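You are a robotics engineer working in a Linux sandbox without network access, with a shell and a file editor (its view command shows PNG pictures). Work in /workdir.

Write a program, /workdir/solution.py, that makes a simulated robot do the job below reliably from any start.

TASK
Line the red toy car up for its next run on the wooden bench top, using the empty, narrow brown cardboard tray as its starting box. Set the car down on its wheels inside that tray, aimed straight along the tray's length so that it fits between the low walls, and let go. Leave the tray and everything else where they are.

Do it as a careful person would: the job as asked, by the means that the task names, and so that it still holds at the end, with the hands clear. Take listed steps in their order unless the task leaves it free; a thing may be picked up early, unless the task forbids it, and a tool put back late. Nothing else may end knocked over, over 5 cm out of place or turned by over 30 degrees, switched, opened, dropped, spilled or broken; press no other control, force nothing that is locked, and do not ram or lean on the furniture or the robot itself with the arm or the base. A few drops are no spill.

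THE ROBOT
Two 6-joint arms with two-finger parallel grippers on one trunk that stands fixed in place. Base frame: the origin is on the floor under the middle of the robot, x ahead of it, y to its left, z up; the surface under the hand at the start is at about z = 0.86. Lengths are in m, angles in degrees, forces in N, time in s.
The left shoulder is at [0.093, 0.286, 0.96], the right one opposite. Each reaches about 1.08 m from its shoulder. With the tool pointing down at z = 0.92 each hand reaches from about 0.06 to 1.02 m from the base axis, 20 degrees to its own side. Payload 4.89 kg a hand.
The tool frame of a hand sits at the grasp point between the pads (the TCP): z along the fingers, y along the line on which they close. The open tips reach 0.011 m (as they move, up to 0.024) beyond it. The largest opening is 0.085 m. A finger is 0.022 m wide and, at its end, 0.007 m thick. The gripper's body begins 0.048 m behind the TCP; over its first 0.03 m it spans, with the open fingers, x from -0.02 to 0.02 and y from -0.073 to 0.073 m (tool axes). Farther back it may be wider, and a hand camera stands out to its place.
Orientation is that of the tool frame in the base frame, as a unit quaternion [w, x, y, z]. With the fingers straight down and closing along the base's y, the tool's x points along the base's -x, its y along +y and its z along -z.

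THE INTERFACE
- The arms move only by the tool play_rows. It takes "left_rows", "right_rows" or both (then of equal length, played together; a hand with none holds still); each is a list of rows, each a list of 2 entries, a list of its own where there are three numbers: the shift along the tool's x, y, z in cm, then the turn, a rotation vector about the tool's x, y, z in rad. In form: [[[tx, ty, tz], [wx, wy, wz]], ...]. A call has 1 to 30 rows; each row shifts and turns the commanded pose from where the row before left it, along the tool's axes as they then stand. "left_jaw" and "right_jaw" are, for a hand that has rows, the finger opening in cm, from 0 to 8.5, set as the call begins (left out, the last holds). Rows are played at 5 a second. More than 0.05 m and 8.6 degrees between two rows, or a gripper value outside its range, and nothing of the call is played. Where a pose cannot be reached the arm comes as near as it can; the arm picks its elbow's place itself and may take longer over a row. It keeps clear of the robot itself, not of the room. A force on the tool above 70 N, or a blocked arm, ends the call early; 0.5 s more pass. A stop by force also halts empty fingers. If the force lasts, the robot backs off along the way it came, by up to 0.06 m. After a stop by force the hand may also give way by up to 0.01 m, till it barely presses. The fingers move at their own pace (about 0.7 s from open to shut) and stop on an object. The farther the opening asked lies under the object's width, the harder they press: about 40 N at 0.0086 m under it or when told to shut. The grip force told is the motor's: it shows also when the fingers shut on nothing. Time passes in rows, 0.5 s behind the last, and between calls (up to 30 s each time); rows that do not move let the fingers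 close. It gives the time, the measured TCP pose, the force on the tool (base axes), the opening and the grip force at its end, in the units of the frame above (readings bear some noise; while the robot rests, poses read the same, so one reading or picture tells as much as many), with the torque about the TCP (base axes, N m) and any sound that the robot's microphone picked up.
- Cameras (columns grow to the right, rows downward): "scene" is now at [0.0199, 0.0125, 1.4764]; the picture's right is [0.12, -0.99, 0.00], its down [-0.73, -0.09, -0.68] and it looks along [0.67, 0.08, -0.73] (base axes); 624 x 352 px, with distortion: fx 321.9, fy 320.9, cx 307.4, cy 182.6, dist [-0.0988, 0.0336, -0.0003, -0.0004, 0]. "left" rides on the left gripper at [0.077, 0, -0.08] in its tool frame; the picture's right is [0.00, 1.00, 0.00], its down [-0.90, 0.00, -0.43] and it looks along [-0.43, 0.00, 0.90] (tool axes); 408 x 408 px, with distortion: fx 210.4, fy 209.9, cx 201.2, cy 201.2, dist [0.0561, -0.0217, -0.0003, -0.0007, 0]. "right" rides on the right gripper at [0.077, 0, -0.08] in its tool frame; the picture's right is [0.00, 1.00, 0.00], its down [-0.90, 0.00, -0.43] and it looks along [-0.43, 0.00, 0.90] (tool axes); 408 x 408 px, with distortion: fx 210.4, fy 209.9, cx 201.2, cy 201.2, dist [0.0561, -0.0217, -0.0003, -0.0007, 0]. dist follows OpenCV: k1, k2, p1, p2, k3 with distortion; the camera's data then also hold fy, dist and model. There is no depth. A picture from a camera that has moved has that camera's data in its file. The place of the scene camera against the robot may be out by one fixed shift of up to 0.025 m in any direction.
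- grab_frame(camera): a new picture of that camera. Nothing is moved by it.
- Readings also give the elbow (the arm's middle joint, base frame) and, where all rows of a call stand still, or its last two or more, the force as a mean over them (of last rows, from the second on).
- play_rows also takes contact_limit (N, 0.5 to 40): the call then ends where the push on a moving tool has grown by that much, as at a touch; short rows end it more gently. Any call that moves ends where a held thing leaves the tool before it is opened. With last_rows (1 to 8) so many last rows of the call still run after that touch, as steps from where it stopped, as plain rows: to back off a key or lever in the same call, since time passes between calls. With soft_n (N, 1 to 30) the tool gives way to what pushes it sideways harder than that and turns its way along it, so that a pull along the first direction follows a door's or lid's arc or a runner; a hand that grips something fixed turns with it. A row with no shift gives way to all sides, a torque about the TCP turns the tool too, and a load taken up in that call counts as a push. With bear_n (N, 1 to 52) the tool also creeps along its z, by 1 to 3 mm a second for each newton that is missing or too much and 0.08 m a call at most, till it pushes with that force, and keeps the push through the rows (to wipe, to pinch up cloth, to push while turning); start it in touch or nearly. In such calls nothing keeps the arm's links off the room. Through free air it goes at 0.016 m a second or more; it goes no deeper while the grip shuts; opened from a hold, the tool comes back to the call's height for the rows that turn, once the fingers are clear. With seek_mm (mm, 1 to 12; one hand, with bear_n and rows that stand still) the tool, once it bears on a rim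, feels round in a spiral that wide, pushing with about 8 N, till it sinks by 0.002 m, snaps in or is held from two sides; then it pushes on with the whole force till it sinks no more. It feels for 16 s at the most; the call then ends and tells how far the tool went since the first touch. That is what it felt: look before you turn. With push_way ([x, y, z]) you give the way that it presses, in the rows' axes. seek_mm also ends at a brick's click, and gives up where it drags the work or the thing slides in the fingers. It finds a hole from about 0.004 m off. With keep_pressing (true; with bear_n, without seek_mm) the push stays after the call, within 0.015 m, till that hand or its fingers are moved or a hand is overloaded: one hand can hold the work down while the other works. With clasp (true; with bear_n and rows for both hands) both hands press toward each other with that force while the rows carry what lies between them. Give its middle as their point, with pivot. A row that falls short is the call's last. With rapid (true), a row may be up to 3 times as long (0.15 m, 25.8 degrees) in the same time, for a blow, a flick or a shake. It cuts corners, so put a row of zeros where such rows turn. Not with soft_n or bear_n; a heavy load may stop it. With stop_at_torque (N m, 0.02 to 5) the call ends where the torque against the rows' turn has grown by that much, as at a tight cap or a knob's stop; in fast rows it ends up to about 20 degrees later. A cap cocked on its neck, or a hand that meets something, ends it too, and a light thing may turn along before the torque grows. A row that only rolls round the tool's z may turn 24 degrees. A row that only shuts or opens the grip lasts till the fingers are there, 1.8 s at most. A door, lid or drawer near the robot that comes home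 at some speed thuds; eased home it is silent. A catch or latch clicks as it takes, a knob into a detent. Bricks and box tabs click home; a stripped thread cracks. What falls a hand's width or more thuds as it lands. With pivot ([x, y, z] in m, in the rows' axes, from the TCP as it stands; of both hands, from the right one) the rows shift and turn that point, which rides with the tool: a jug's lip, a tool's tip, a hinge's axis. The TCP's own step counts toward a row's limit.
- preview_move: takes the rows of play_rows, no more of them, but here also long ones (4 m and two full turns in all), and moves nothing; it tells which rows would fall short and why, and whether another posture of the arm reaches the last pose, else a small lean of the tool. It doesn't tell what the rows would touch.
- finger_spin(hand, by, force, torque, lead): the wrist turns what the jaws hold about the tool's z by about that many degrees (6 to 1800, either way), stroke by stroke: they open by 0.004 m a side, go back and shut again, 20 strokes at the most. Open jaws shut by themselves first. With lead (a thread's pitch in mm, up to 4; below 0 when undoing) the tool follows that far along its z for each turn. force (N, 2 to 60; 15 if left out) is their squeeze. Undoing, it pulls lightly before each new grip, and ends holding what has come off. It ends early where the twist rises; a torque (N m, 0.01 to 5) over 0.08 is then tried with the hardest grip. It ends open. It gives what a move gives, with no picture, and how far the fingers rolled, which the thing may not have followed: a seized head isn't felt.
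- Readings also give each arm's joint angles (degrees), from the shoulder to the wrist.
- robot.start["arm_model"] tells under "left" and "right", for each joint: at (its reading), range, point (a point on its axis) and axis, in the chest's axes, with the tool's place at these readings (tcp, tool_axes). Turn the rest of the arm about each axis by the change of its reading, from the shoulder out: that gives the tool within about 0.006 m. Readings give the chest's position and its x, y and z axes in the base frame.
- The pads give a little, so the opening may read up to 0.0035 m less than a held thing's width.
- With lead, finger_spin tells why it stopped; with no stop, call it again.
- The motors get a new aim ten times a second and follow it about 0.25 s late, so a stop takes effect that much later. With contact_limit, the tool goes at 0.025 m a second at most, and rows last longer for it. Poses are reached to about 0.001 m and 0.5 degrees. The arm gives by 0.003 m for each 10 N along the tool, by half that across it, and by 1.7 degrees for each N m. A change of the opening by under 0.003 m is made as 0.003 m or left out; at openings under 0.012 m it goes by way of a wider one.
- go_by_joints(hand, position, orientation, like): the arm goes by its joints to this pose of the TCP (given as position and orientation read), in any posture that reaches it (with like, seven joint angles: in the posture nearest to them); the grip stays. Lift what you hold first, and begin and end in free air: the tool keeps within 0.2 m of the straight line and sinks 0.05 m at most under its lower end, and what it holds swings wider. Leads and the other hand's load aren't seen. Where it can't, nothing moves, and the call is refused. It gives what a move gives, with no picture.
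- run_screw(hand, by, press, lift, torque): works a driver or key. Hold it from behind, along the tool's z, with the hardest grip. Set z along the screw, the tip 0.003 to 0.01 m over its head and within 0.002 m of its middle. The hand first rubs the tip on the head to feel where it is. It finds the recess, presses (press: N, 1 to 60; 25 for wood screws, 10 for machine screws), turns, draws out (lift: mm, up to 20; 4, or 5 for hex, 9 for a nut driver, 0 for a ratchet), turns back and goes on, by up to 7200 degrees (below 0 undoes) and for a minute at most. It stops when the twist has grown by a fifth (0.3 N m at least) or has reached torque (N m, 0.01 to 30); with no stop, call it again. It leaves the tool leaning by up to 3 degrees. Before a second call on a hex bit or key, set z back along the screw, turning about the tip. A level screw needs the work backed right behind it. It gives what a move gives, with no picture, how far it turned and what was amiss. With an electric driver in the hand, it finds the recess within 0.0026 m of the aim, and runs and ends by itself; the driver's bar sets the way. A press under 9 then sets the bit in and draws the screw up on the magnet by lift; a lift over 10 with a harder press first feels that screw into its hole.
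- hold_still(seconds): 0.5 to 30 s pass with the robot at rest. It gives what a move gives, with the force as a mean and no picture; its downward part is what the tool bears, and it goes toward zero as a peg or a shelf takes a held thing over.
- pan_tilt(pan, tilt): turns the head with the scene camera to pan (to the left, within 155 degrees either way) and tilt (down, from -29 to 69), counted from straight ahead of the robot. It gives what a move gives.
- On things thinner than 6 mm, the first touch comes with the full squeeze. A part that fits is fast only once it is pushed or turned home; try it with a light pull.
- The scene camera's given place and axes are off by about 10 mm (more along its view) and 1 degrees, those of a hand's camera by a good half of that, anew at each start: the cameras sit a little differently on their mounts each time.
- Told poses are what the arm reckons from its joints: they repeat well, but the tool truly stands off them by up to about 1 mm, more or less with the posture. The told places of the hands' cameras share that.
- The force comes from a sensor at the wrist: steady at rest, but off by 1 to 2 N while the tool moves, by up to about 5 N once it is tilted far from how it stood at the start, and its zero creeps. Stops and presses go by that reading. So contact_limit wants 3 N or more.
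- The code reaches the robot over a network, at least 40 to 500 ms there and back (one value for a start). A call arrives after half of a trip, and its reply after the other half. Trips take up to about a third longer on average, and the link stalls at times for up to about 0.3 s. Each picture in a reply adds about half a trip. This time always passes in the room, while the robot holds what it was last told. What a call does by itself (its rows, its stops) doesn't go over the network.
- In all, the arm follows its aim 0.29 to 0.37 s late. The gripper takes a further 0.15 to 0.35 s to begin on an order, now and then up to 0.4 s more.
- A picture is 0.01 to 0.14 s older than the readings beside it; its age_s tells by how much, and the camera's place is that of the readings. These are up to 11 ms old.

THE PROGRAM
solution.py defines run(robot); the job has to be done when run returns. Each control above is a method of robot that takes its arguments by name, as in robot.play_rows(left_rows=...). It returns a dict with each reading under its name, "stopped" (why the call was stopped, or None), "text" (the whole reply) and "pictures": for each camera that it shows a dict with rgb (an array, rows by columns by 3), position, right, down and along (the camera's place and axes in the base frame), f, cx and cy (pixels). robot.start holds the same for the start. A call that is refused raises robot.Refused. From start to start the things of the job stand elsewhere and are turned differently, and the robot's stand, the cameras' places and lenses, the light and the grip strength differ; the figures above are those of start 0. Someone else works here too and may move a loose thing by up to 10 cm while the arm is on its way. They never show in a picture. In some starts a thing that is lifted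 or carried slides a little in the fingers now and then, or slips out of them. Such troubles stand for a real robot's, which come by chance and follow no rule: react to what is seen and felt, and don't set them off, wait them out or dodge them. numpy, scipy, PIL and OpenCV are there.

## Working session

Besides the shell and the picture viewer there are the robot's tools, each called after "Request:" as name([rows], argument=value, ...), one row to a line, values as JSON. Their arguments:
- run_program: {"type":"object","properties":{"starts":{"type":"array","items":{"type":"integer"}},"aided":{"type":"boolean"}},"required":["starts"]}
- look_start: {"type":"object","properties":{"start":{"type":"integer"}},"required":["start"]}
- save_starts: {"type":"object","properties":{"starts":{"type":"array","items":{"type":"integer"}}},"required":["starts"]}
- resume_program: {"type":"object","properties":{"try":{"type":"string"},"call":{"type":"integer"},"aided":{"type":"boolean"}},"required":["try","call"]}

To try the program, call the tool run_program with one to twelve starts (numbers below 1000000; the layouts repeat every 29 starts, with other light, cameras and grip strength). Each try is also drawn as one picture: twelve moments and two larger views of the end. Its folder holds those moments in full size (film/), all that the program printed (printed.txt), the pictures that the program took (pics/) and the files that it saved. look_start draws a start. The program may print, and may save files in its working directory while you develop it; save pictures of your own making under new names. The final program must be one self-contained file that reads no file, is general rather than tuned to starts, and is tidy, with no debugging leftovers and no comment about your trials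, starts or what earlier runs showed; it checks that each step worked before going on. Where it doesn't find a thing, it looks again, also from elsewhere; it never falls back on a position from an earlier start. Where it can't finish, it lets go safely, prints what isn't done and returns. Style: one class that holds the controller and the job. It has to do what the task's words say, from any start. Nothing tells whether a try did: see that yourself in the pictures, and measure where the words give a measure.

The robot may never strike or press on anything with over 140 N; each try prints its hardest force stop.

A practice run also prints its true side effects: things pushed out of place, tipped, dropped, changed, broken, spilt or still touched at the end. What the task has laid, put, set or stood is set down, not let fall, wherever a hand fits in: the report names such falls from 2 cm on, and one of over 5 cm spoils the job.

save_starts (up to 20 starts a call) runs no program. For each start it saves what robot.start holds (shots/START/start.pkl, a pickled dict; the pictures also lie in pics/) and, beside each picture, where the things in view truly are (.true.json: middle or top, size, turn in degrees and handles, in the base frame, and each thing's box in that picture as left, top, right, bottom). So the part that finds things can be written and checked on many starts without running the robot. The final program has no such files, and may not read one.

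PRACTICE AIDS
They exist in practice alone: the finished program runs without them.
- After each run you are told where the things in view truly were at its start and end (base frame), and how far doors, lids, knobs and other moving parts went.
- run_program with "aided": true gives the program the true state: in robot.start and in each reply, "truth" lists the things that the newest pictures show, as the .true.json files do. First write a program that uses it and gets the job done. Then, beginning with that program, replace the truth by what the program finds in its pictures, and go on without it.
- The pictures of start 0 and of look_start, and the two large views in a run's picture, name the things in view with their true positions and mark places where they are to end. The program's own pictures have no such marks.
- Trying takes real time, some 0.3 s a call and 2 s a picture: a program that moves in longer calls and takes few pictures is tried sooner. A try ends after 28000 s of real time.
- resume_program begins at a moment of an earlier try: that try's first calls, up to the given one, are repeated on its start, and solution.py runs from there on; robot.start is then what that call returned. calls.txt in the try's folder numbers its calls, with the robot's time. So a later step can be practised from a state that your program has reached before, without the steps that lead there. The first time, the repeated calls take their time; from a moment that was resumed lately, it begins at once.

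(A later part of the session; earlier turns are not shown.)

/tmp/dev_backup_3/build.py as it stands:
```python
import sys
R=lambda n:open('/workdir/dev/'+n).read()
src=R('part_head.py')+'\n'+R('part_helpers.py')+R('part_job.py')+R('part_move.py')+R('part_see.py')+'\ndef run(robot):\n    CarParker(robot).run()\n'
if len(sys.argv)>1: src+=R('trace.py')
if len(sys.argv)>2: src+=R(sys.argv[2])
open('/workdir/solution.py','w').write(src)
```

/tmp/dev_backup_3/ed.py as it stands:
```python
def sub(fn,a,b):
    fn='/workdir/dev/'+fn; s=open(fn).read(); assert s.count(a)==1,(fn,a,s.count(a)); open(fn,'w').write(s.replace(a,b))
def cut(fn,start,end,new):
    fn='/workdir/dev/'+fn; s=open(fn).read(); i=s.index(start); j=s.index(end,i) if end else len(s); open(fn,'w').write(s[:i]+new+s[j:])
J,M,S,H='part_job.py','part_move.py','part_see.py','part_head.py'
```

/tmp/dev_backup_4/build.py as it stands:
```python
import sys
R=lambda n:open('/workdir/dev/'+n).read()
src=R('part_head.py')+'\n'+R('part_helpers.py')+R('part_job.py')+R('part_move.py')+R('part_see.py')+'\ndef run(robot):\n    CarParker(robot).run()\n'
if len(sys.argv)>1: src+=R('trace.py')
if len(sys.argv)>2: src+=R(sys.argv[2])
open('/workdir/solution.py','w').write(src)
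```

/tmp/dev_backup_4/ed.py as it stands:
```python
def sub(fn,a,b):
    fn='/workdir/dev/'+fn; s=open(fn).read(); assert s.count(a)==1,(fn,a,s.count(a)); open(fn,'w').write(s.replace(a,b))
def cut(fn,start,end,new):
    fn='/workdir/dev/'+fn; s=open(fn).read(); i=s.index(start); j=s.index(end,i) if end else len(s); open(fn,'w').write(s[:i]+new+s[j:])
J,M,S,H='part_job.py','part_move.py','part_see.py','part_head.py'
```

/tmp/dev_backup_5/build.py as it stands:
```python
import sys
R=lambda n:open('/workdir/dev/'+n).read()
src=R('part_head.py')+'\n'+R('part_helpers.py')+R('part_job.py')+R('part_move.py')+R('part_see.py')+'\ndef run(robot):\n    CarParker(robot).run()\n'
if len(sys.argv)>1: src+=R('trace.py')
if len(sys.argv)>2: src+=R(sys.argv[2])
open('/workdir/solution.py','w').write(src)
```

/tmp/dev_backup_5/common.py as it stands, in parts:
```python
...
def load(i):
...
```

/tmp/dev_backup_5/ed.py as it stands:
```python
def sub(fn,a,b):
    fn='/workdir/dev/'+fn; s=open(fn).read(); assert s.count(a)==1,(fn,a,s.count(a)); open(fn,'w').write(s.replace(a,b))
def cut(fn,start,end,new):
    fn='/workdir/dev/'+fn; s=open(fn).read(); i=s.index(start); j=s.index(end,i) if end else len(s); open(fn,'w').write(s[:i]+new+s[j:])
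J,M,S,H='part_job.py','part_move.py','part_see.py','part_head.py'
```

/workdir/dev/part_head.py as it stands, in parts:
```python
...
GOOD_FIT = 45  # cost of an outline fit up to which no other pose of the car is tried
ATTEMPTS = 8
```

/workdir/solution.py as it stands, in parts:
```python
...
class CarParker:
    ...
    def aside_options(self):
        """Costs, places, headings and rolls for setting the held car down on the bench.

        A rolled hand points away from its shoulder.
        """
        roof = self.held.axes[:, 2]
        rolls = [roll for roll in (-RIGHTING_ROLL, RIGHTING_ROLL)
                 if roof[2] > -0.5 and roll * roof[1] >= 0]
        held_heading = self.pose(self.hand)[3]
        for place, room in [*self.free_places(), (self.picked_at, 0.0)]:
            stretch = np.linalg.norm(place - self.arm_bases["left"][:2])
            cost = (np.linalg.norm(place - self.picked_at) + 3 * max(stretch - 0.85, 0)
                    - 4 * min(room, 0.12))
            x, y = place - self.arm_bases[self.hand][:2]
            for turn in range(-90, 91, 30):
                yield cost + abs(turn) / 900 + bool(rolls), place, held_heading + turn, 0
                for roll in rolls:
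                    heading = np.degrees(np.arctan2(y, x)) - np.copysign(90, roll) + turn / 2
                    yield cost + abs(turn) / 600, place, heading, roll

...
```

Request:
run_program(starts=[92,98,99,100,101], aided=true)

```text
start 92: the program ran to its end; ended at 202 s after 128 calls; force stops 0; side effects: none; picture: runs/025_start92/film.png
truly, at the start (base frame, m): toy car middle [0.87, 0.013, 0.891], turned 154.0 degrees; egg tray top [0.756, 0.163, 0.864], turned 81.0 degrees; sponge middle [0.61, -0.2, 0.876]; egg boiler start button middle [0.753, -0.185, 0.894], slid to -0.0 (shut 0.0, open 0.002); egg boiler lid middle [0.813, -0.262, 0.974], turned to -0.0 degrees (shut 0.0, open 105.0); rubber duck middle [0.566, 0.057, 0.898], turned 135.0 degrees; egg boiler middle [0.813, -0.262, 0.897], turned -135.0 degrees; egg tray middle [0.756, 0.163, 0.871], turned 81.0 degrees
truly, at the end (base frame, m): toy car middle [0.756, 0.162, 0.895], turned 80.0 degrees; egg tray top [0.756, 0.163, 0.864], turned 81.0 degrees; sponge middle [0.61, -0.2, 0.876]
truly, parts that move: egg boiler start button slides from 0 (shut) to 2 (open) mm: -0 at the start, -0 to -0 on the way, -0 at the end; egg boiler lid turns from 0 (shut) to 105 (open) degrees: -0 at the start, -0 to -0 on the way, -0 at the end; right bench top drawer slides from 0 (shut) to 520 (open) mm: 0 at the start, 0 to 0 on the way, 0 at the end; buckwheat dispenser crank turns from 0 (shut) to 360 (open) degrees: 0 at the start, 0 to 0 on the way, 0 at the end
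TIPPED
Setback: the car has fallen over and has to be stood up first
Setback: the car slid to the fingertips and has to be gripped anew
Done: the car stands on its wheels in the tray, along its length.

start 98: the program ran to its end; ended at 288 s after 156 calls; force stops 0; side effects: none; picture: runs/025_start98/film.png
truly, at the start (base frame, m): toy car middle [0.952, -0.098, 0.891], turned 169.0 degrees; egg tray top [0.858, 0.045, 0.864], turned -114.0 degrees; sponge middle [0.61, -0.2, 0.876]; egg boiler start button middle [0.753, -0.185, 0.894], slid to -0.0 (shut 0.0, open 0.002); egg boiler lid middle [0.813, -0.262, 0.974], turned to -0.0 degrees (shut 0.0, open 105.0); rubber duck middle [0.699, -0.077, 0.898], turned 135.0 degrees; egg boiler middle [0.813, -0.262, 0.897], turned -135.0 degrees; egg tray middle [0.858, 0.045, 0.871], turned -114.0 degrees
truly, at the end (base frame, m): toy car middle [0.856, 0.046, 0.895], turned -114.0 degrees; egg tray top [0.859, 0.045, 0.864], turned -114.0 degrees; sponge middle [0.61, -0.2, 0.876]
truly, parts that move: egg boiler start button slides from 0 (shut) to 2 (open) mm: -0 at the start, -0 to -0 on the way, -0 at the end; egg boiler lid turns from 0 (shut) to 105 (open) degrees: -0 at the start, -0 to -0 on the way, -0 at the end; right bench top drawer slides from 0 (shut) to 520 (open) mm: 0 at the start, 0 to 0 on the way, 0 at the end
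Done: the car stands on its wheels in the tray, along its length.

start 99: the program ran to its end; ended at 318 s after 155 calls; force stops 0; side effects: none; picture: runs/025_start99/film.png
truly, at the start (base frame, m): toy car middle [0.937, -0.021, 0.891], turned -144.0 degrees; egg tray top [0.859, 0.118, 0.864], turned 78.0 degrees; sponge middle [0.61, -0.2, 0.876]; egg boiler lid middle [0.813, -0.262, 0.974], turned to -0.0 degrees (shut 0.0, open 105.0); egg boiler start button middle [0.753, -0.185, 0.894], slid to -0.0 (shut 0.0, open 0.002); rubber duck middle [0.687, -0.064, 0.898], turned 135.0 degrees; egg boiler middle [0.813, -0.262, 0.897], turned -135.0 degrees; egg boiler plug middle [0.899, -0.489, 1.03], turned -135.0 degrees; egg boiler cord middle [0.89, -0.44, 0.899]; right bench top drawer middle [0.727, -0.083, 0.704], slid to 0.0 (shut 0.0, open 0.52)
truly, at the end (base frame, m): toy car middle [0.859, 0.119, 0.895], turned 79.0 degrees; egg tray top [0.859, 0.118, 0.864], turned 78.0 degrees; sponge middle [0.61, -0.2, 0.876]
truly, parts that move: egg boiler lid turns from 0 (shut) to 105 (open) degrees: -0 at the start, -0 to -0 on the way, -0 at the end; egg boiler start button slides from 0 (shut) to 2 (open) mm: -0 at the start, -0 to -0 on the way, -0 at the end; right bench top drawer slides from 0 (shut) to 520 (open) mm: 0 at the start, 0 to 0 on the way, 0 at the end; buckwheat dispenser crank turns from 0 (shut) to 360 (open) degrees: 0 at the start, 0 to 0 on the way, 0 at the end
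Setback: stopped in row 4 (right hand): the held thing left the tool; the commanded pose is now the measured one
Setback: stopped in row 1 (right hand): the held thing left the tool; the commanded pose is now the measured one
TIPPED
Setback: the car has fallen over and has to be stood up first
Done: the car stands on its wheels in the tray, along its length.

start 100: the program ran to its end; ended at 180 s after 109 calls; force stops 0; side effects: none; picture: runs/025_start100/film.png
truly, at the start (base frame, m): toy car middle [0.759, 0.096, 0.891], turned -50.0 degrees; egg tray top [0.707, 0.255, 0.864], turned -135.0 degrees; sponge middle [0.575, -0.165, 0.876]; rubber duck middle [0.523, 0.099, 0.898], turned 135.0 degrees; egg boiler start button middle [0.718, -0.149, 0.894], slid to -0.0 (shut 0.0, open 0.002); egg tray middle [0.707, 0.255, 0.871], turned -135.0 degrees; egg boiler lid middle [0.778, -0.227, 0.974], turned to -0.0 degrees (shut 0.0, open 105.0)
truly, at the end (base frame, m): toy car middle [0.707, 0.255, 0.895], turned 45.0 degrees; sponge middle [0.575, -0.165, 0.876]
truly, parts that move: egg boiler start button slides from 0 (shut) to 2 (open) mm: -0 at the start, -0 to -0 on the way, -0 at the end; egg boiler lid turns from 0 (shut) to 105 (open) degrees: -0 at the start, -0 to -0 on the way, -0 at the end; right bench top drawer slides from 0 (shut) to 520 (open) mm: 0 at the start, 0 to 0 on the way, 0 at the end
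TIPPED
Setback: the car is no longer where it was
Setback: the car has fallen over and has to be stood up first
Done: the car stands on its wheels in the tray, along its length.

start 101: the program ran to its end; ended at 301 s after 148 calls; force stops 0; side effects: none; picture: runs/025_start101/film.png
truly, at the start (base frame, m): toy car middle [0.902, -0.073, 0.891], turned -57.0 degrees; egg tray top [0.795, 0.121, 0.864], turned 78.0 degrees; sponge middle [0.646, -0.235, 0.876]; egg boiler lid middle [0.849, -0.297, 0.974], turned to -0.0 degrees (shut 0.0, open 105.0); egg boiler start button middle [0.788, -0.22, 0.894], slid to -0.0 (shut 0.0, open 0.002); rubber duck middle [0.719, -0.097, 0.898], turned 135.0 degrees; egg boiler middle [0.849, -0.297, 0.897], turned -135.0 degrees; egg tray middle [0.795, 0.121, 0.871], turned 78.0 degrees
truly, at the end (base frame, m): toy car middle [0.796, 0.122, 0.895], turned -102.0 degrees; egg tray top [0.796, 0.121, 0.864], turned 78.0 degrees; sponge middle [0.646, -0.235, 0.876]
truly, parts that move: egg boiler lid turns from 0 (shut) to 105 (open) degrees: -0 at the start, -0 to -0 on the way, -0 at the end; egg boiler start button slides from 0 (shut) to 2 (open) mm: -0 at the start, -0 to -0 on the way, -0 at the end; right bench top drawer slides from 0 (shut) to 520 (open) mm: 0 at the start, 0 to 0 on the way, 0 at the end; buckwheat dispenser crank turns from 0 (shut) to 360 (open) degrees: 0 at the start, 0 to 0 on the way, 0 at the end
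Done: the car stands on its wheels in the tray, along its length.
```

```bash
cd /workdir/runs && for r in 025_start98 025_start101 025_start92; do echo $r; grep -h "jaws 0.0[67]\|TIPPED\|STOP\|carry_aside" $r/trace.txt | cut -c1-150; done; cd ../dev; python3 summ.py 025; python3 - <<'E'
import pickle,numpy as np
np.set_printoptions(precision=3,suppress=True,linewidth=200)
for r in ('025_start98','025_start101'):
    d=pickle.load(open(f'/workdir/runs/{r}/log.pkl','rb'))
    for hand,P,held,k in d['poses']:
        if held and abs(P[-1,5])>50: print(r,k,hand,P[0],P[-1],len(P))
E
```

```text
025_start98
  44.7 carry_aside() None
  50.3 STOP stopped in row 22 (right hand): the force on the tool changed by as much as was asked; the
  51.8 jaws 0.060 -> gap 0.0605 pose [  0.906  -0.116   0.909 -41.053  14.789   0.141] F [-0.1, 0.7, -0.6]
  99.5 carry_aside() None
 104.6 STOP stopped in row 19 (right hand): the force on the tool changed by as much as was asked; the
 106.1 jaws 0.060 -> gap 0.0605 pose [  0.929  -0.1     0.908 -10.369  10.025  -0.012] F [0.0, 0.5, 0.1]
 150.0 carry_aside() None
 155.1 STOP stopped in row 19 (right hand): the force on the tool changed by as much as was asked; the
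 156.9 jaws 0.060 -> gap 0.0605 pose [  0.908  -0.119   0.908 -40.559  10.21   -0.144] F [-0.5, 0.2, 0.1]
 203.0 carry_aside() None
 208.6 STOP stopped in row 22 (right hand): the force on the tool changed by as much as was asked; the
 210.2 jaws 0.060 -> gap 0.0605 pose [  0.922  -0.094   0.91  -41.26   20.077  -0.069] F [-0.1, 0.4, -0.2]
TIPPED
 273.9 STOP stopped in row 12 (right hand): the force on the tool changed by as much as was asked; the
 276.6 jaws 0.060 -> gap 0.0605 pose [ 0.855  0.043  0.917 66.061  7.564  0.278] F [-0.5, 0.4, 0.7]
025_start101
  45.1 carry_aside() None
  50.7 STOP stopped in row 20 (right hand): the force on the tool changed by as much as was asked; the
  52.6 jaws 0.060 -> gap 0.0604 pose [  0.889  -0.077   0.905 -57.85   10.006   0.156] F [-0.1, 0.6, -0.5]
  97.0 carry_aside() None
 102.5 STOP stopped in row 19 (right hand): the force on the tool changed by as much as was asked; the
 104.4 jaws 0.060 -> gap 0.0604 pose [  0.89   -0.079   0.908 -57.48    9.868  -0.345] F [0.1, 0.4, -0.4]
 152.4 carry_aside() None
 157.9 STOP stopped in row 19 (right hand): the force on the tool changed by as much as was asked; the
 159.6 jaws 0.060 -> gap 0.0604 pose [  0.869  -0.078   0.908 -57.194  10.059  -0.002] F [0.0, -0.3, 0.0]
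 206.0 carry_aside() None
 211.2 STOP stopped in row 19 (right hand): the force on the tool changed by as much as was asked; the
 212.9 jaws 0.060 -> gap 0.0604 pose [  0.871  -0.083   0.909 -56.825 -10.111  -0.121] F [0.1, 0.2, 0.8]
TIPPED
 285.5 STOP stopped in row 13 (right hand): the force on the tool changed by as much as was asked; the
 288.6 jaws 0.060 -> gap 0.0604 pose [   0.796    0.119    0.912 -101.804  -10.181   -0.156] F [0.8, 0.0, 1.1]
025_start92
  44.2 carry_aside() None
  46.5 STOP stopped in row 9 (left hand): the force on the tool changed by as much as was asked; the c
  48.0 jaws 0.060 -> gap 0.0605 pose [  0.84    0.031   0.911  32.749   5.487 -56.15 ] F [0.4, -1.3, -0.2]
TIPPED
 103.5 carry_aside() None
 105.5 STOP stopped in row 7 (left hand): the force on the tool changed by as much as was asked; the c
 106.8 jaws 0.074 -> gap 0.0744 pose [   0.874    0.123    0.925 -109.787  -10.051   55.202] F [-0.2, -0.1, -0.3]
 142.0 STOP stopped in row 6 (left hand): the force on the tool changed by as much as was asked; the c
 143.3 jaws 0.060 -> gap 0.0605 pose [ 0.874  0.121  0.942 72.433  0.345 -0.111] F [0.6, -0.1, -0.6]
 189.9 STOP stopped in row 13 (left hand): the force on the tool changed by as much as was asked; the 
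 192.1 jaws 0.060 -> gap 0.0605 pose [ 0.756  0.16   0.91  80.345 -0.235 -0.101] F [0.3, 0.2, -0.3]
025_start92 pics 46 hang (17, 51) clr [0.65, 0.66, 0.58, 0.5, 0.52] [0.7, 0.67, 0.61, 0.66, 0.66] spotcost 49 minov 0.42 corr 0
      clear duck 22@22 ('left cost -12', '72.322  0.     0.')
025_start98 pics 57 hang (18, 20) clr [0.59, 0.53, 0.53, 0.58] [0.67, 0.68, 0.67, 0.65, 0.59, 0.61] spotcost 41 minov 0.78 corr 0
      clear boiler 7@30 bottle 36@8 ('right cost 14', '319.934  15.      0.')
025_start99 pics 55 hang (17, 18) clr [0.56, 0.43, 0.54, 0.42] [0.56, 0.63, 0.61, 0.58, 0.52, 0.5] spotcost 96 minov 0.58 corr 0 MOVED toy car pic7 [-0.005 -0.001  0.   ]
      clear boiler 3@6 duck 9@36 ('left cost -12', '66.906  0.     0.')
025_start100 pics 40 hang (15, 16) clr [0.69, 0.62, 0.72, 0.45] [0.69, 0.69, 0.69, 0.7, 0.7] spotcost 52 minov 0.35 corr 0
      clear duck 17@24 ('left cost -12', '71.777  0.     0.')
025_start101 pics 53 hang (14, 18) clr [0.71, 0.68, 0.84, 0.53] [0.69, 0.52, 0.51, 0.72, 0.63, 0.61] spotcost 76 minov 0.79 corr 0
      clear duck 34@26 ('right cost -1', '302.83  -10.      0.')
```

```bash
cd /workdir/dev && python3 - <<'E'
from ed import *
sub(M,'''                    - 4 * min(room, 0.12))''','''                    - 4 * min(room, 0.2 if rolls else 0.12))''')
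E
python3 build.py && cp -r /workdir/dev /tmp/dev_backup_6 && cd .. && awk 'length>100' solution.py; python3 -m pyflakes solution.py 2>&1 | head; python3 - <<'E'
import re,ast
s=open('/workdir/solution.py').read(); t=ast.parse(s)
names=[n.name for n in ast.walk(t) if isinstance(n,ast.FunctionDef)]+[x.id for n in t.body if isinstance(n,ast.Assign) for tg in n.targets for x in ast.walk(tg) if isinstance(x,ast.Name)]
print('unused:',[n for n in names if len(re.findall(r'\b'+n+r'\b',s))<2]); print(len(s.splitlines()),'lines'); print(re.findall(r'open\(|pickle|truth|trace',s))
E
sed -n '/^class CarParker/,/# ---.* motion/p' solution.py | sed -n '1,150p'
```

```text
python3.13: No module named pyflakes
unused: ['__init__']
1139 lines
[]
class CarParker:
    """Finds the car and the tray, puts the one into the other, and checks the result."""

    def __init__(self, robot):
        self.robot, self.state = robot, robot.start
        chest = np.array(self.state["chest position"])
        self.arm_bases = {hand: chest + robot.start["arm_model"][hand]["point"][0] for hand in SIDE}
        self.profile = self.profile_distances()
        self.mounts = {camera: np.zeros(4) for camera in (*SIDE, "scene")}
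        self.shots, self.failed_grips = [], []
        self.hand = "left"
        self.clear_rim = 0.35  # how clear a rim must be; less is asked after each miss
        self.car = self.tray = self.held = self.picked_at = self.obstacles = self.bare = None
        for hand in SIDE:
            self.develop(hand, robot.start["pictures"][hand])

    # ----------------------------------------------------------------- the job

    def run(self):
        for _ in range(ATTEMPTS):
            if self.succeeds(self.attempt):
                print("Done: the car stands on its wheels in the tray, along its length.")
                return
            self.make_safe()
        self.succeeds(lambda: self.park(self.hand))
        print("Not done: the car is not lined up in the tray.")

    def succeeds(self, step):
        """Run a step. One that does not work raises RuntimeError."""
        try:
            step()
            return True
        except (RuntimeError, self.robot.Refused) as trouble:
            print(f"Setback: {trouble}")
            return False

    def attempt(self):
        """One go at the whole job, from wherever things now stand."""
        self.find_tray(self.find_car())
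        plan = self.approach_car()
        self.pick_up(plan.grip)
        if not is_upright(self.car):
            raise RuntimeError("the car has fallen over and has to be stood up first")
        self.put_in_tray(plan.heading)
        self.let_go()
        if not any(self.shows_parked(self.view(self.tray.pose, far)) for far in (0.27, 0.22, 0.33)):
            raise RuntimeError("the car is not seen standing straight in the tray")
        self.park(self.hand)

    def make_safe(self):
        """Empty the hand, setting the car down first if it is still held."""
        for step in (self.carry_aside, self.touch_down):
            if self.held is not None and self.grips_something():
                self.succeeds(step)
        if self.gap() < 0.08 or self.pose(self.hand)[2] < BENCH_Z + 0.12:
            self.succeeds(self.let_go)

    def use(self, hand):
        if hand != self.hand:
            self.park(self.hand)
        self.hand = hand

    def view(self, pose, distance):
        """Take a picture of a place (x, y, yaw) with the working hand."""
        self.move(self.hand, self.view_pose(self.hand, pose[:2], pose[2], distance))
        return self.look(self.hand)

    def search_views(self):
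        """Pictures of the bench: from the head, then from each hand in turn."""
        for pan, tilt in ((5, 38), (25, 42), (-20, 42)):
            for hand in sorted(SIDE, key=lambda hand: hand != self.hand):
                self.park(hand)
            self.state = self.robot.pan_tilt(pan=pan, tilt=tilt)
            yield self.look("scene")
        for hand, y in (("left", 0.35), ("left", 0.1), ("right", -0.1)):
            self.use(hand)
            self.move(hand, np.array([0.68, y, 1.17, 0, 5, 0]))
            yield self.look(hand)

    def find_car(self):
        """Spot the car, then look at it from high above, and past it. Returns these pictures."""
        for shot in self.search_views():
            self.car = shot.car = self.spot_car(shot)
            if self.car is not None:
                self.use("left" if self.car.middle[1] > -0.02 else "right")
                above = self.view(np.r_[self.car.middle[:2], 0], 0.38)
                seen = self.sight_car(above) is not None
                self.move(self.hand, self.pose(self.hand) + [0, 0, 0, 0, 20, 0])
                ahead = self.look(self.hand)
                if seen or self.sight_car(ahead) is not None:
                    return [shot, above, ahead]
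        raise RuntimeError("the car is not to be seen")

    def tray_guesses(self, overviews):
        """Rough poses of the tray: where it last was, then what the pictures suggest."""
        if self.tray is not None:
            yield self.tray.pose
        tried = []
        for shots in itertools.chain([overviews], ([shot] for shot in self.search_views())):
            found = [guess for shot in shots for guess in self.spot_trays(shot)]
            for _, pose in sorted(found, key=lambda guess: -guess[0])[:2]:
                if all(np.linalg.norm(pose[:2] - place) > 0.05 for place in tried):
                    tried.append(pose[:2])
                    yield pose

    def find_tray(self, overviews):
        """Measure the tray from above, with the hand that is likely to do the job."""
        for guess in itertools.islice(self.tray_guesses(overviews), 8):
            for _ in range(3):
                self.tray = SimpleNamespace(pose=guess, doubt=0.1)
                self.map_obstacles()
                plan = self.plan_grip(self.hand if self.picked_at is not None else None)
                self.use(plan.hand if plan else "left")
                shot = self.view(np.r_[guess[:2], plan.heading if plan else guess[2]], 0.24)
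                shot.car = self.spot_car(shot, self.car.middle)
                tray = self.fit_tray(shot, guess, 0.12, 60)
                if tray.clear < self.clear_rim or not self.is_brown(tray):
                    break
                if (tray.seen > 0.3 and np.linalg.norm(tray.pose[:2] - guess[:2]) < 0.05
                        and abs(tray.pose[2] - guess[2]) < 20):
                    self.tray = tray
                    return
                guess = tray.pose
        self.tray = None
        self.clear_rim *= 0.75
        raise RuntimeError("the tray is not to be seen")

    def shows_parked(self, shot):
        """Whether a picture shows all four wheels down between the tray's walls."""
        car = shot.car = self.spot_car(shot, np.r_[self.tray.pose[:2], BENCH_Z])
        if car is None:
            return False
        tray = self.fit_tray(shot, self.tray.pose, 0.03, 9)
        room = TRAY_HALF - TRAY_WALL - [END_MARGIN, 0]
        overhang = outside_box((car.middle + CAR_CORNERS @ car.axes.T)[:, :2],
                               tray.pose[:2], tray.pose[2], room).max()
        return (tray.clear > self.clear_rim and overhang < 0.003 and car.axes[2, 2] > 0.985
                and abs(wrap(yaw_of(car.axes) - tray.pose[2], 180)) < 5
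                and self.clearance(car) < WHEELS_DOWN)

    def sight_car(self, shot):
        """Find the car again in a hand's picture. Returns how far off it was thought, if seen."""
        before, shot.car = self.car, self.spot_car(shot, self.car.middle)
        if shot.car is None:
            return None
        self.car = shot.car
        turn = abs(wrap(yaw_of(self.car.axes) - yaw_of(before.axes), 180))
        return np.linalg.norm(self.car.middle - before.middle) + 0.06 * np.radians(turn)

    def approach_car(self):
```

Request:
run_program(starts=[203,204,205,206,207,208,209,210,211,212])

```text
start 203: the program ran to its end; ended at 60 s after 42 calls; force stops 0; side effects: none; picture: runs/026_start203/film.png
truly, at the start (base frame, m): toy car middle [0.881, 0.127, 0.891], turned 59.0 degrees; egg tray top [0.808, 0.291, 0.864], turned 48.0 degrees; rubber duck middle [0.634, 0.059, 0.898], turned 135.0 degrees; sponge middle [0.646, -0.165, 0.876]; egg boiler start button middle [0.788, -0.149, 0.894], slid to -0.0 (shut 0.0, open 0.002)
truly, at the end (base frame, m): toy car middle [0.807, 0.29, 0.895], turned 49.0 degrees
truly, parts that move: egg boiler start button slides from 0 (shut) to 2 (open) mm: -0 at the start, -0 to -0 on the way, -0 at the end; egg boiler lid turns from 0 (shut) to 105 (open) degrees: -0 at the start, -0 to -0 on the way, -0 at the end; kitchen scale tare button slides from 0 (shut) to 2 (open) mm: -0 at the start, -0 to -0 on the way, -0 at the end; right bench top drawer slides from 0 (shut) to 520 (open) mm: 0 at the start, 0 to 0 on the way, 0 at the end
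Done: the car stands on its wheels in the tray, along its length.

start 204: the program ran to its end; ended at 68 s after 52 calls; force stops 0; side effects: none; picture: runs/026_start204/film.png
truly, at the start (base frame, m): toy car middle [0.847, 0.014, 0.891], turned 72.0 degrees; egg tray top [0.706, 0.182, 0.864], turned 134.0 degrees; sponge middle [0.61, -0.2, 0.876]; egg tray middle [0.706, 0.182, 0.871], turned 134.0 degrees; rubber duck middle [0.559, 0.063, 0.898], turned 135.0 degrees; egg boiler start button middle [0.753, -0.185, 0.894], slid to -0.0 (shut 0.0, open 0.002); egg boiler lid middle [0.813, -0.262, 0.974], turned to -0.0 degrees (shut 0.0, open 105.0); egg boiler middle [0.813, -0.262, 0.897], turned -135.0 degrees
truly, at the end (base frame, m): toy car middle [0.707, 0.183, 0.895], turned 133.0 degrees; egg tray top [0.706, 0.182, 0.864], turned 134.0 degrees; sponge middle [0.61, -0.2, 0.876]
truly, parts that move: egg boiler start button slides from 0 (shut) to 2 (open) mm: -0 at the start, -0 to -0 on the way, -0 at the end; egg boiler lid turns from 0 (shut) to 105 (open) degrees: -0 at the start, -0 to -0 on the way, -0 at the end; right bench top drawer slides from 0 (shut) to 520 (open) mm: 0 at the start, 0 to 0 on the way, 0 at the end
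Done: the car stands on its wheels in the tray, along its length.

start 205: the program ran to its end; ended at 75 s after 42 calls; force stops 0; side effects: none; picture: runs/026_start205/film.png
truly, at the start (base frame, m): toy car middle [0.959, -0.071, 0.891], turned 67.0 degrees; egg tray top [0.812, 0.144, 0.864], turned -129.0 degrees; sponge middle [0.61, -0.2, 0.876]; egg boiler lid middle [0.813, -0.262, 0.974], turned to -0.0 degrees (shut 0.0, open 105.0); egg boiler start button middle [0.753, -0.185, 0.894], slid to -0.0 (shut 0.0, open 0.002); egg boiler middle [0.813, -0.262, 0.897], turned -135.0 degrees; rubber duck middle [0.61, 0.012, 0.898], turned 135.0 degrees; egg boiler plug middle [0.899, -0.489, 1.03], turned -135.0 degrees; egg boiler cord middle [0.89, -0.44, 0.899]; right bench top drawer middle [0.727, -0.083, 0.704], slid to 0.0 (shut 0.0, open 0.52)
truly, at the end (base frame, m): toy car middle [0.812, 0.144, 0.895], turned 51.0 degrees; egg tray top [0.812, 0.144, 0.864], turned -129.0 degrees; sponge middle [0.61, -0.2, 0.876]
truly, parts that move: egg boiler lid turns from 0 (shut) to 105 (open) degrees: -0 at the start, -0 to -0 on the way, -0 at the end; egg boiler start button slides from 0 (shut) to 2 (open) mm: -0 at the start, -0 to -0 on the way, -0 at the end; right bench top drawer slides from 0 (shut) to 520 (open) mm: 0 at the start, 0 to 0 on the way, 0 at the end
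Done: the car stands on its wheels in the tray, along its length.

start 206: the program ran to its end; ended at 66 s after 44 calls; force stops 0; side effects: none; picture: runs/026_start206/film.png
truly, at the start (base frame, m): toy car middle [0.849, 0.071, 0.891], turned 68.0 degrees; egg tray top [0.772, 0.189, 0.864], turned -135.0 degrees; sponge middle [0.61, -0.2, 0.876]; rubber duck middle [0.588, 0.034, 0.898], turned 135.0 degrees; egg boiler start button middle [0.753, -0.185, 0.894], slid to -0.0 (shut 0.0, open 0.002); egg boiler lid middle [0.813, -0.262, 0.974], turned to -0.0 degrees (shut 0.0, open 105.0); egg boiler middle [0.813, -0.262, 0.897], turned -135.0 degrees; egg tray middle [0.772, 0.189, 0.871], turned -135.0 degrees; right bench top drawer middle [0.727, -0.083, 0.704], slid to 0.0 (shut 0.0, open 0.52)
truly, at the end (base frame, m): toy car middle [0.772, 0.19, 0.895], turned 45.0 degrees; sponge middle [0.61, -0.2, 0.876]
truly, parts that move: egg boiler start button slides from 0 (shut) to 2 (open) mm: -0 at the start, -0 to -0 on the way, -0 at the end; egg boiler lid turns from 0 (shut) to 105 (open) degrees: -0 at the start, -0 to -0 on the way, -0 at the end; right bench top drawer slides from 0 (shut) to 520 (open) mm: 0 at the start, 0 to 0 on the way, 0 at the end; buckwheat dispenser crank turns from 0 (shut) to 360 (open) degrees: 0 at the start, 0 to 0 on the way, 0 at the end
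Done: the car stands on its wheels in the tray, along its length.

start 207: the program ran to its end; ended at 59 s after 44 calls; force stops 0; side effects: none; picture: runs/026_start207/film.png
truly, at the start (base frame, m): toy car middle [0.919, 0.185, 0.891], turned -176.0 degrees; egg tray top [0.839, 0.308, 0.864], turned -133.0 degrees; sponge middle [0.575, -0.165, 0.876]; egg boiler start button middle [0.718, -0.149, 0.894], slid to -0.0 (shut 0.0, open 0.002); egg boiler lid middle [0.778, -0.227, 0.974], turned to -0.0 degrees (shut 0.0, open 105.0); rubber duck middle [0.719, 0.111, 0.898], turned 135.0 degrees
truly, at the end (base frame, m): toy car middle [0.836, 0.305, 0.895], turned -133.0 degrees; egg tray top [0.839, 0.308, 0.864], turned -133.0 degrees; sponge middle [0.575, -0.165, 0.876]
truly, parts that move: egg boiler start button slides from 0 (shut) to 2 (open) mm: -0 at the start, -0 to -0 on the way, -0 at the end; egg boiler lid turns from 0 (shut) to 105 (open) degrees: -0 at the start, -0 to -0 on the way, -0 at the end; buckwheat dispenser crank turns from 0 (shut) to 360 (open) degrees: 0 at the start, 0 to 0 on the way, 0 at the end; kitchen scale tare button slides from 0 (shut) to 2 (open) mm: -0 at the start, -0 to -0 on the way, -0 at the end; right bench top drawer slides from 0 (shut) to 520 (open) mm: 0 at the start, 0 to 0 on the way, 0 at the end
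Done: the car stands on its wheels in the tray, along its length.

start 208: the program ran to its end; ended at 113 s after 68 calls; force stops 0; side effects: none; picture: runs/026_start208/film.png
truly, at the start (base frame, m): toy car middle [0.87, 0.013, 0.891], turned 154.0 degrees; egg tray top [0.756, 0.163, 0.864], turned 81.0 degrees; sponge middle [0.61, -0.2, 0.876]; egg boiler start button middle [0.753, -0.185, 0.894], slid to -0.0 (shut 0.0, open 0.002); egg boiler lid middle [0.813, -0.262, 0.974], turned to -0.0 degrees (shut 0.0, open 105.0); rubber duck middle [0.566, 0.057, 0.898], turned 135.0 degrees; egg tray middle [0.756, 0.163, 0.871], turned 81.0 degrees; egg boiler middle [0.813, -0.262, 0.897], turned -135.0 degrees
truly, at the end (base frame, m): toy car middle [0.755, 0.163, 0.895], turned 81.0 degrees; egg tray top [0.756, 0.163, 0.864], turned 81.0 degrees; sponge middle [0.61, -0.2, 0.876]
truly, parts that move: egg boiler start button slides from 0 (shut) to 2 (open) mm: -0 at the start, -0 to -0 on the way, -0 at the end; egg boiler lid turns from 0 (shut) to 105 (open) degrees: -0 at the start, -0 to -0 on the way, -0 at the end; right bench top drawer slides from 0 (shut) to 520 (open) mm: 0 at the start, 0 to 0 on the way, 0 at the end
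Setback: the car slid to the fingertips and has to be gripped anew
Done: the car stands on its wheels in the tray, along its length.

start 209: the program ran to its end; ended at 342 s after 192 calls; force stops 0; side effects: none; picture: runs/026_start209/film.png
truly, at the start (base frame, m): toy car middle [0.984, -0.013, 0.891], turned 17.0 degrees; egg tray top [0.876, 0.112, 0.864], turned 25.0 degrees; sponge middle [0.61, -0.2, 0.876]; egg boiler lid middle [0.813, -0.262, 0.974], turned to -0.0 degrees (shut 0.0, open 105.0); egg boiler start button middle [0.753, -0.185, 0.894], slid to -0.0 (shut 0.0, open 0.002); rubber duck middle [0.689, -0.067, 0.898], turned 135.0 degrees; egg boiler middle [0.813, -0.262, 0.897], turned -135.0 degrees
truly, at the end (base frame, m): toy car middle [0.871, 0.123, 0.895], turned -151.0 degrees; sponge middle [0.61, -0.2, 0.876]
truly, parts that move: egg boiler lid turns from 0 (shut) to 105 (open) degrees: -0 at the start, -0 to -0 on the way, -0 at the end; egg boiler start button slides from 0 (shut) to 2 (open) mm: -0 at the start, -0 to -0 on the way, -0 at the end; right bench top drawer slides from 0 (shut) to 520 (open) mm: 0 at the start, 0 to 0 on the way, 0 at the end; buckwheat dispenser crank turns from 0 (shut) to 360 (open) degrees: 0 at the start, 0 to 0 on the way, 0 at the end
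Setback: stopped in row 5 (left hand): the held thing left the tool; the commanded pose is now the measured one
Setback: the car has fallen over and has to be stood up first
Setback: the car slid to the fingertips and has to be gripped anew
Setback: the car slid to the fingertips and has to be gripped anew
Setback: the car slid to the fingertips and has to be gripped anew
Done: the car stands on its wheels in the tray, along its length.

start 210: the program ran to its end; ended at 66 s after 44 calls; force stops 0; side effects: none; picture: runs/026_start210/film.png
truly, at the start (base frame, m): toy car middle [0.812, 0.06, 0.891], turned 3.0 degrees; egg tray top [0.676, 0.228, 0.864], turned 133.0 degrees; sponge middle [0.575, -0.165, 0.876]; egg tray middle [0.676, 0.228, 0.871], turned 133.0 degrees; egg boiler start button middle [0.718, -0.149, 0.894], slid to -0.0 (shut 0.0, open 0.002); egg boiler lid middle [0.778, -0.227, 0.974], turned to -0.0 degrees (shut 0.0, open 105.0); rubber duck middle [0.534, 0.088, 0.898], turned 135.0 degrees; egg boiler middle [0.778, -0.226, 0.897], turned -135.0 degrees; egg boiler plug middle [0.864, -0.454, 1.03], turned -135.0 degrees; right bench top drawer middle [0.691, -0.048, 0.704], slid to 0.0 (shut 0.0, open 0.52)
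truly, at the end (base frame, m): toy car middle [0.677, 0.226, 0.895], turned -48.0 degrees; egg tray top [0.676, 0.228, 0.864], turned 133.0 degrees; sponge middle [0.575, -0.165, 0.876]
truly, parts that move: egg boiler start button slides from 0 (shut) to 2 (open) mm: -0 at the start, -0 to -0 on the way, -0 at the end; egg boiler lid turns from 0 (shut) to 105 (open) degrees: -0 at the start, -0 to -0 on the way, -0 at the end; right bench top drawer slides from 0 (shut) to 520 (open) mm: 0 at the start, 0 to 0 on the way, 0 at the end; buckwheat dispenser crank turns from 0 (shut) to 360 (open) degrees: 0 at the start, 0 to 0 on the way, 0 at the end
Done: the car stands on its wheels in the tray, along its length.

start 211: the program ran to its end; ended at 77 s after 52 calls; force stops 0; side effects: none; picture: runs/026_start211/film.png
truly, at the start (base frame, m): toy car middle [0.842, 0.07, 0.891], turned 14.0 degrees; egg tray top [0.715, 0.228, 0.864], turned 73.0 degrees; rubber duck middle [0.559, 0.063, 0.898], turned 135.0 degrees; sponge middle [0.61, -0.2, 0.876]; egg tray middle [0.715, 0.228, 0.871], turned 73.0 degrees; egg boiler start button middle [0.753, -0.185, 0.894], slid to -0.0 (shut 0.0, open 0.002); egg boiler lid middle [0.813, -0.262, 0.974], turned to -0.0 degrees (shut 0.0, open 105.0)
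truly, at the end (base frame, m): toy car middle [0.714, 0.228, 0.895], turned 74.0 degrees; egg tray top [0.715, 0.228, 0.864], turned 73.0 degrees; sponge middle [0.61, -0.2, 0.876]
truly, parts that move: egg boiler start button slides from 0 (shut) to 2 (open) mm: -0 at the start, -0 to -0 on the way, -0 at the end; egg boiler lid turns from 0 (shut) to 105 (open) degrees: -0 at the start, -0 to -0 on the way, -0 at the end; right bench top drawer slides from 0 (shut) to 520 (open) mm: 0 at the start, 0 to 0 on the way, 0 at the end
Done: the car stands on its wheels in the tray, along its length.

start 212: the program ran to its end; ended at 75 s after 44 calls; force stops 0; side effects: none; picture: runs/026_start212/film.png
truly, at the start (base frame, m): toy car middle [0.939, -0.038, 0.891], turned -12.0 degrees; egg tray top [0.803, 0.187, 0.864], turned 16.0 degrees; sponge middle [0.61, -0.2, 0.876]; egg boiler start button middle [0.753, -0.185, 0.894], slid to -0.0 (shut 0.0, open 0.002); egg boiler lid middle [0.813, -0.262, 0.974], turned to -0.0 degrees (shut 0.0, open 105.0); rubber duck middle [0.6, 0.023, 0.898], turned 135.0 degrees; egg boiler middle [0.813, -0.262, 0.897], turned -135.0 degrees; egg tray middle [0.803, 0.187, 0.871], turned 16.0 degrees
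truly, at the end (base frame, m): toy car middle [0.803, 0.188, 0.895], turned 15.0 degrees; egg tray top [0.803, 0.187, 0.864], turned 16.0 degrees; sponge middle [0.61, -0.2, 0.876]
truly, parts that move: egg boiler start button slides from 0 (shut) to 2 (open) mm: -0 at the start, -0 to -0 on the way, -0 at the end; egg boiler lid turns from 0 (shut) to 105 (open) degrees: -0 at the start, -0 to -0 on the way, -0 at the end; right bench top drawer slides from 0 (shut) to 520 (open) mm: 0 at the start, 0 to 0 on the way, 0 at the end; buckwheat dispenser crank turns from 0 (shut) to 360 (open) degrees: 0 at the start, 0 to 0 on the way, 0 at the end
Done: the car stands on its wheels in the tray, along its length.
```

```bash
cd /workdir/runs/026_start209 && ls pics | tail -6; ls film; python3 - <<'E'
import cv2,glob,numpy as np
fs=sorted(glob.glob('/workdir/runs/026_start*'))
ims=[]
for f in fs:
    p=sorted(x for x in glob.glob(f+'/pics/*.png') if 'scene' not in x)[-1]
    im=cv2.imread(p)[40:300,74:334].copy(); cv2.putText(im,f[-3:],(5,20),0,0.7,(0,255,0),2); ims.append(im)
cv2.imwrite('/tmp/ends.png',np.vstack([np.hstack(ims[i:i+5]) for i in (0,5)]))
E
```

```text
213_left.json
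213_left.png
217_left.json
217_left.png
222_left.json
222_left.png
00_0s.png
01_21s.png
02_38s.png
03_62s.png
04_83s.png
05_109s.png
06_125s.png
07_161s.png
08_196s.png
09_244s.png
10_276s.png
11_342s.png
```

View /tmp/ends.png

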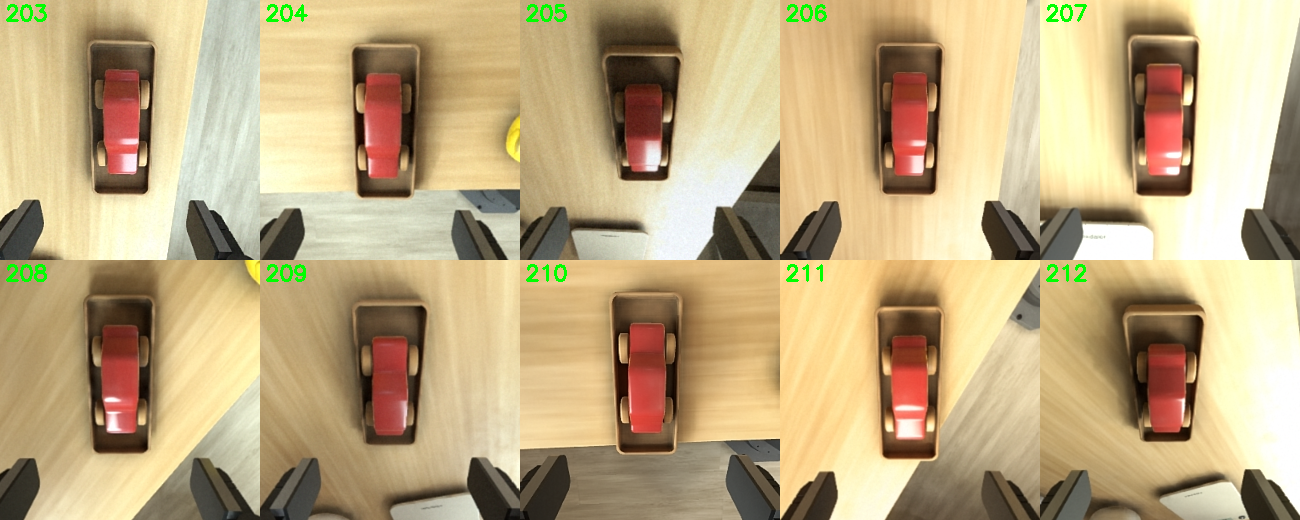

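View /workdir/runs/026_start209/film.png

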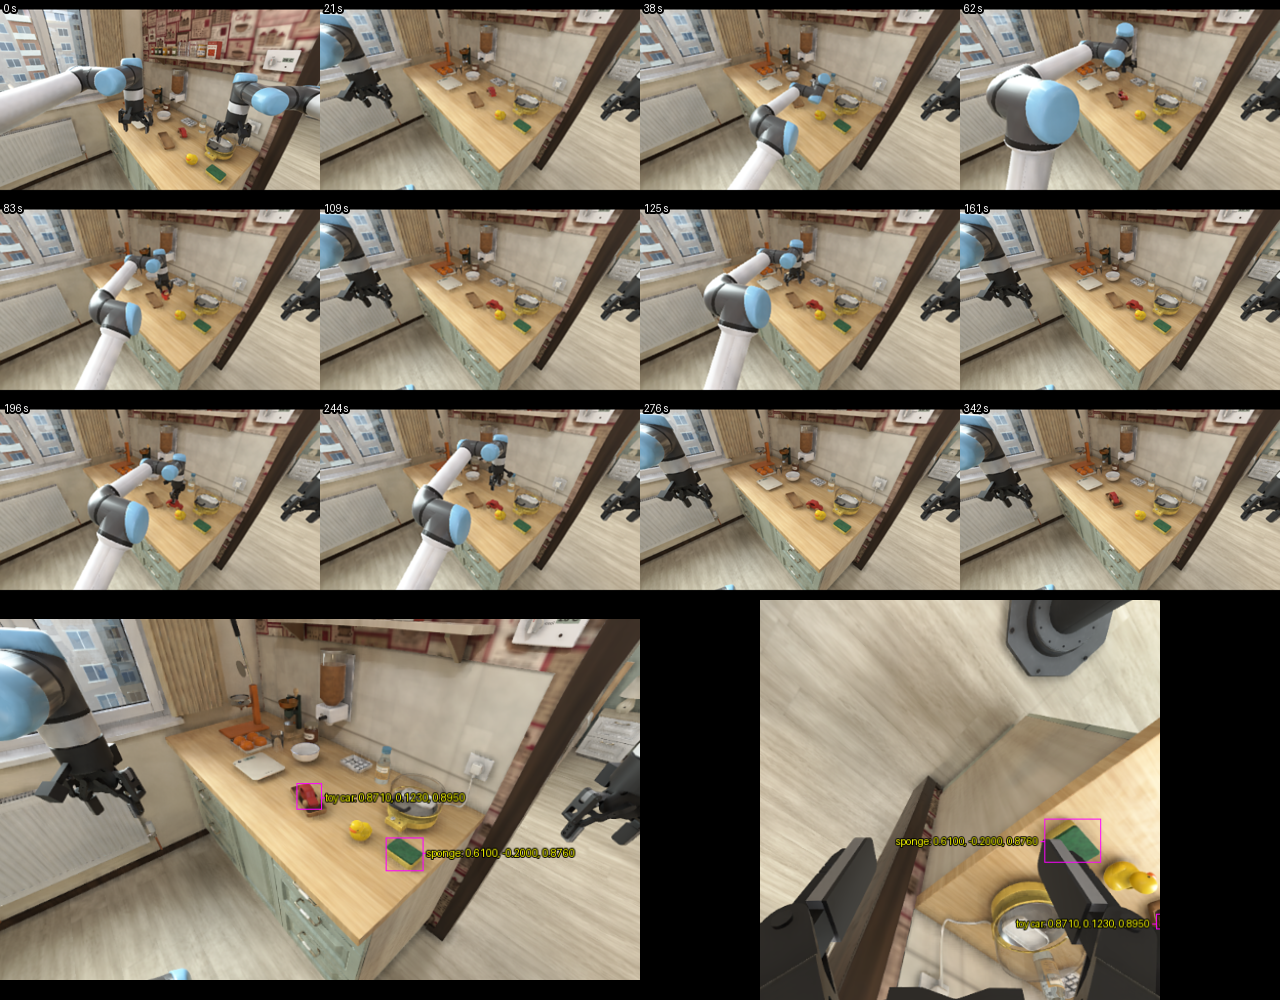

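```bash
cd /workdir/runs/026_start209 && python3 - <<'E'
import cv2,glob,json,numpy as np
fs=sorted(glob.glob('pics/*.png'))
rows=[]
for f in fs:
    j=json.load(open(f[:-3]+'json')); 
    if 'scene' in f: continue
    rows.append((f,j['position'][2]))
low=[(f,z) for f,z in rows if z<1.07]
print([(f[5:8],round(z,3)) for f,z in low])
ims=[]
for f,z in low[:40]:
    im=cv2.resize(cv2.imread(f)[90:370,64:344],(170,170)); cv2.putText(im,f[5:8]+' %.3f'%z,(3,14),0,0.5,(0,255,0),1); ims.append(im)
while len(ims)%8: ims.append(ims[0]*0)
cv2.imwrite('/tmp/show.png',np.vstack([np.hstack(ims[i:i+8]) for i in range(0,len(ims),8)]))
E
```

```text
[('020', 1.068), ('023', 1.02), ('027', 1.065), ('048', 1.054), ('052', 0.987), ('055', 1.033), ('058', 1.034), ('060', 1.035), ('062', 1.035), ('065', 1.035), ('067', 1.033), ('069', 1.039), ('097', 1.056), ('100', 0.985), ('104', 1.032), ('128', 1.056), ('131', 0.986), ('135', 1.032), ('163', 1.057), ('167', 0.986), ('170', 1.032), ('192', 1.057), ('196', 0.986), ('199', 1.032), ('201', 1.033), ('203', 1.033), ('205', 1.034), ('207', 1.034), ('209', 1.033), ('211', 1.034), ('213', 1.034), ('217', 0.99)]
```

View /tmp/show.png

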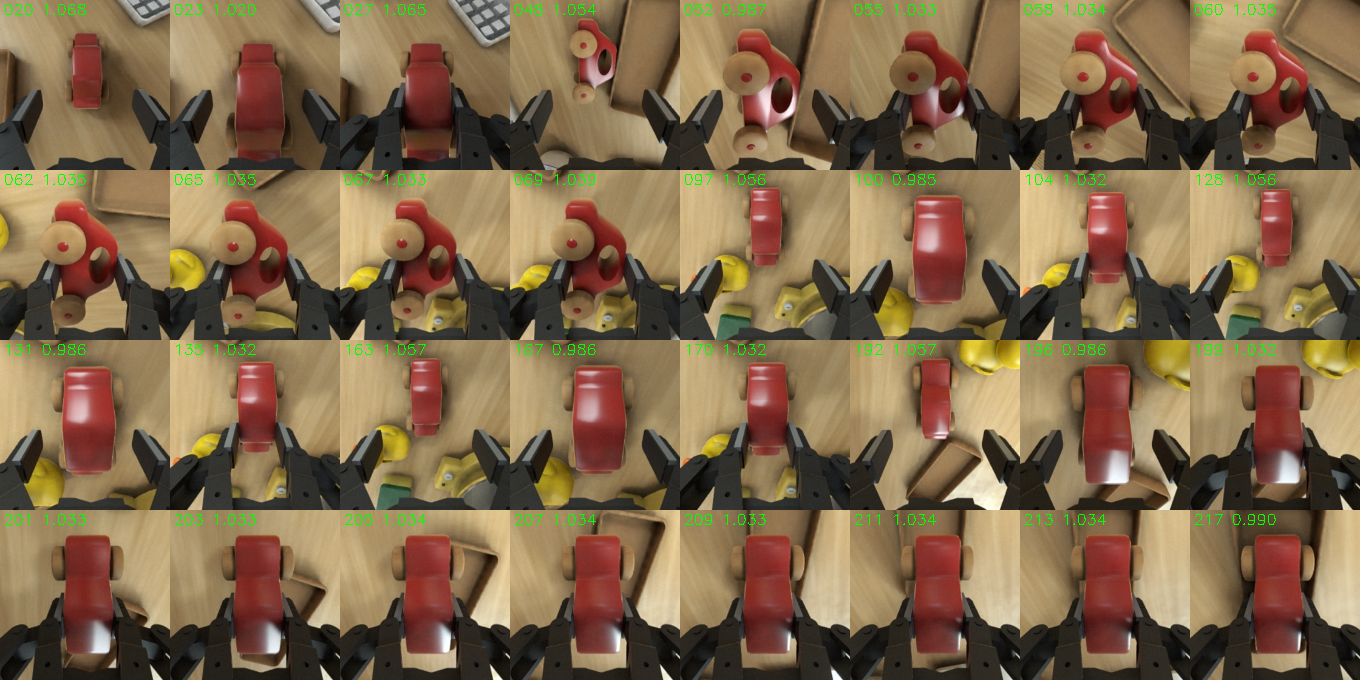

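```bash
cd /workdir/dev && sed -i 's/^ATTEMPTS = 8/ATTEMPTS = 12/' part_head.py && python3 build.py && grep -n "^ATTEMPTS" ../solution.py && tail -3 ../solution.py
```

```text
76:ATTEMPTS = 12

def run(robot):
    CarParker(robot).run()
```

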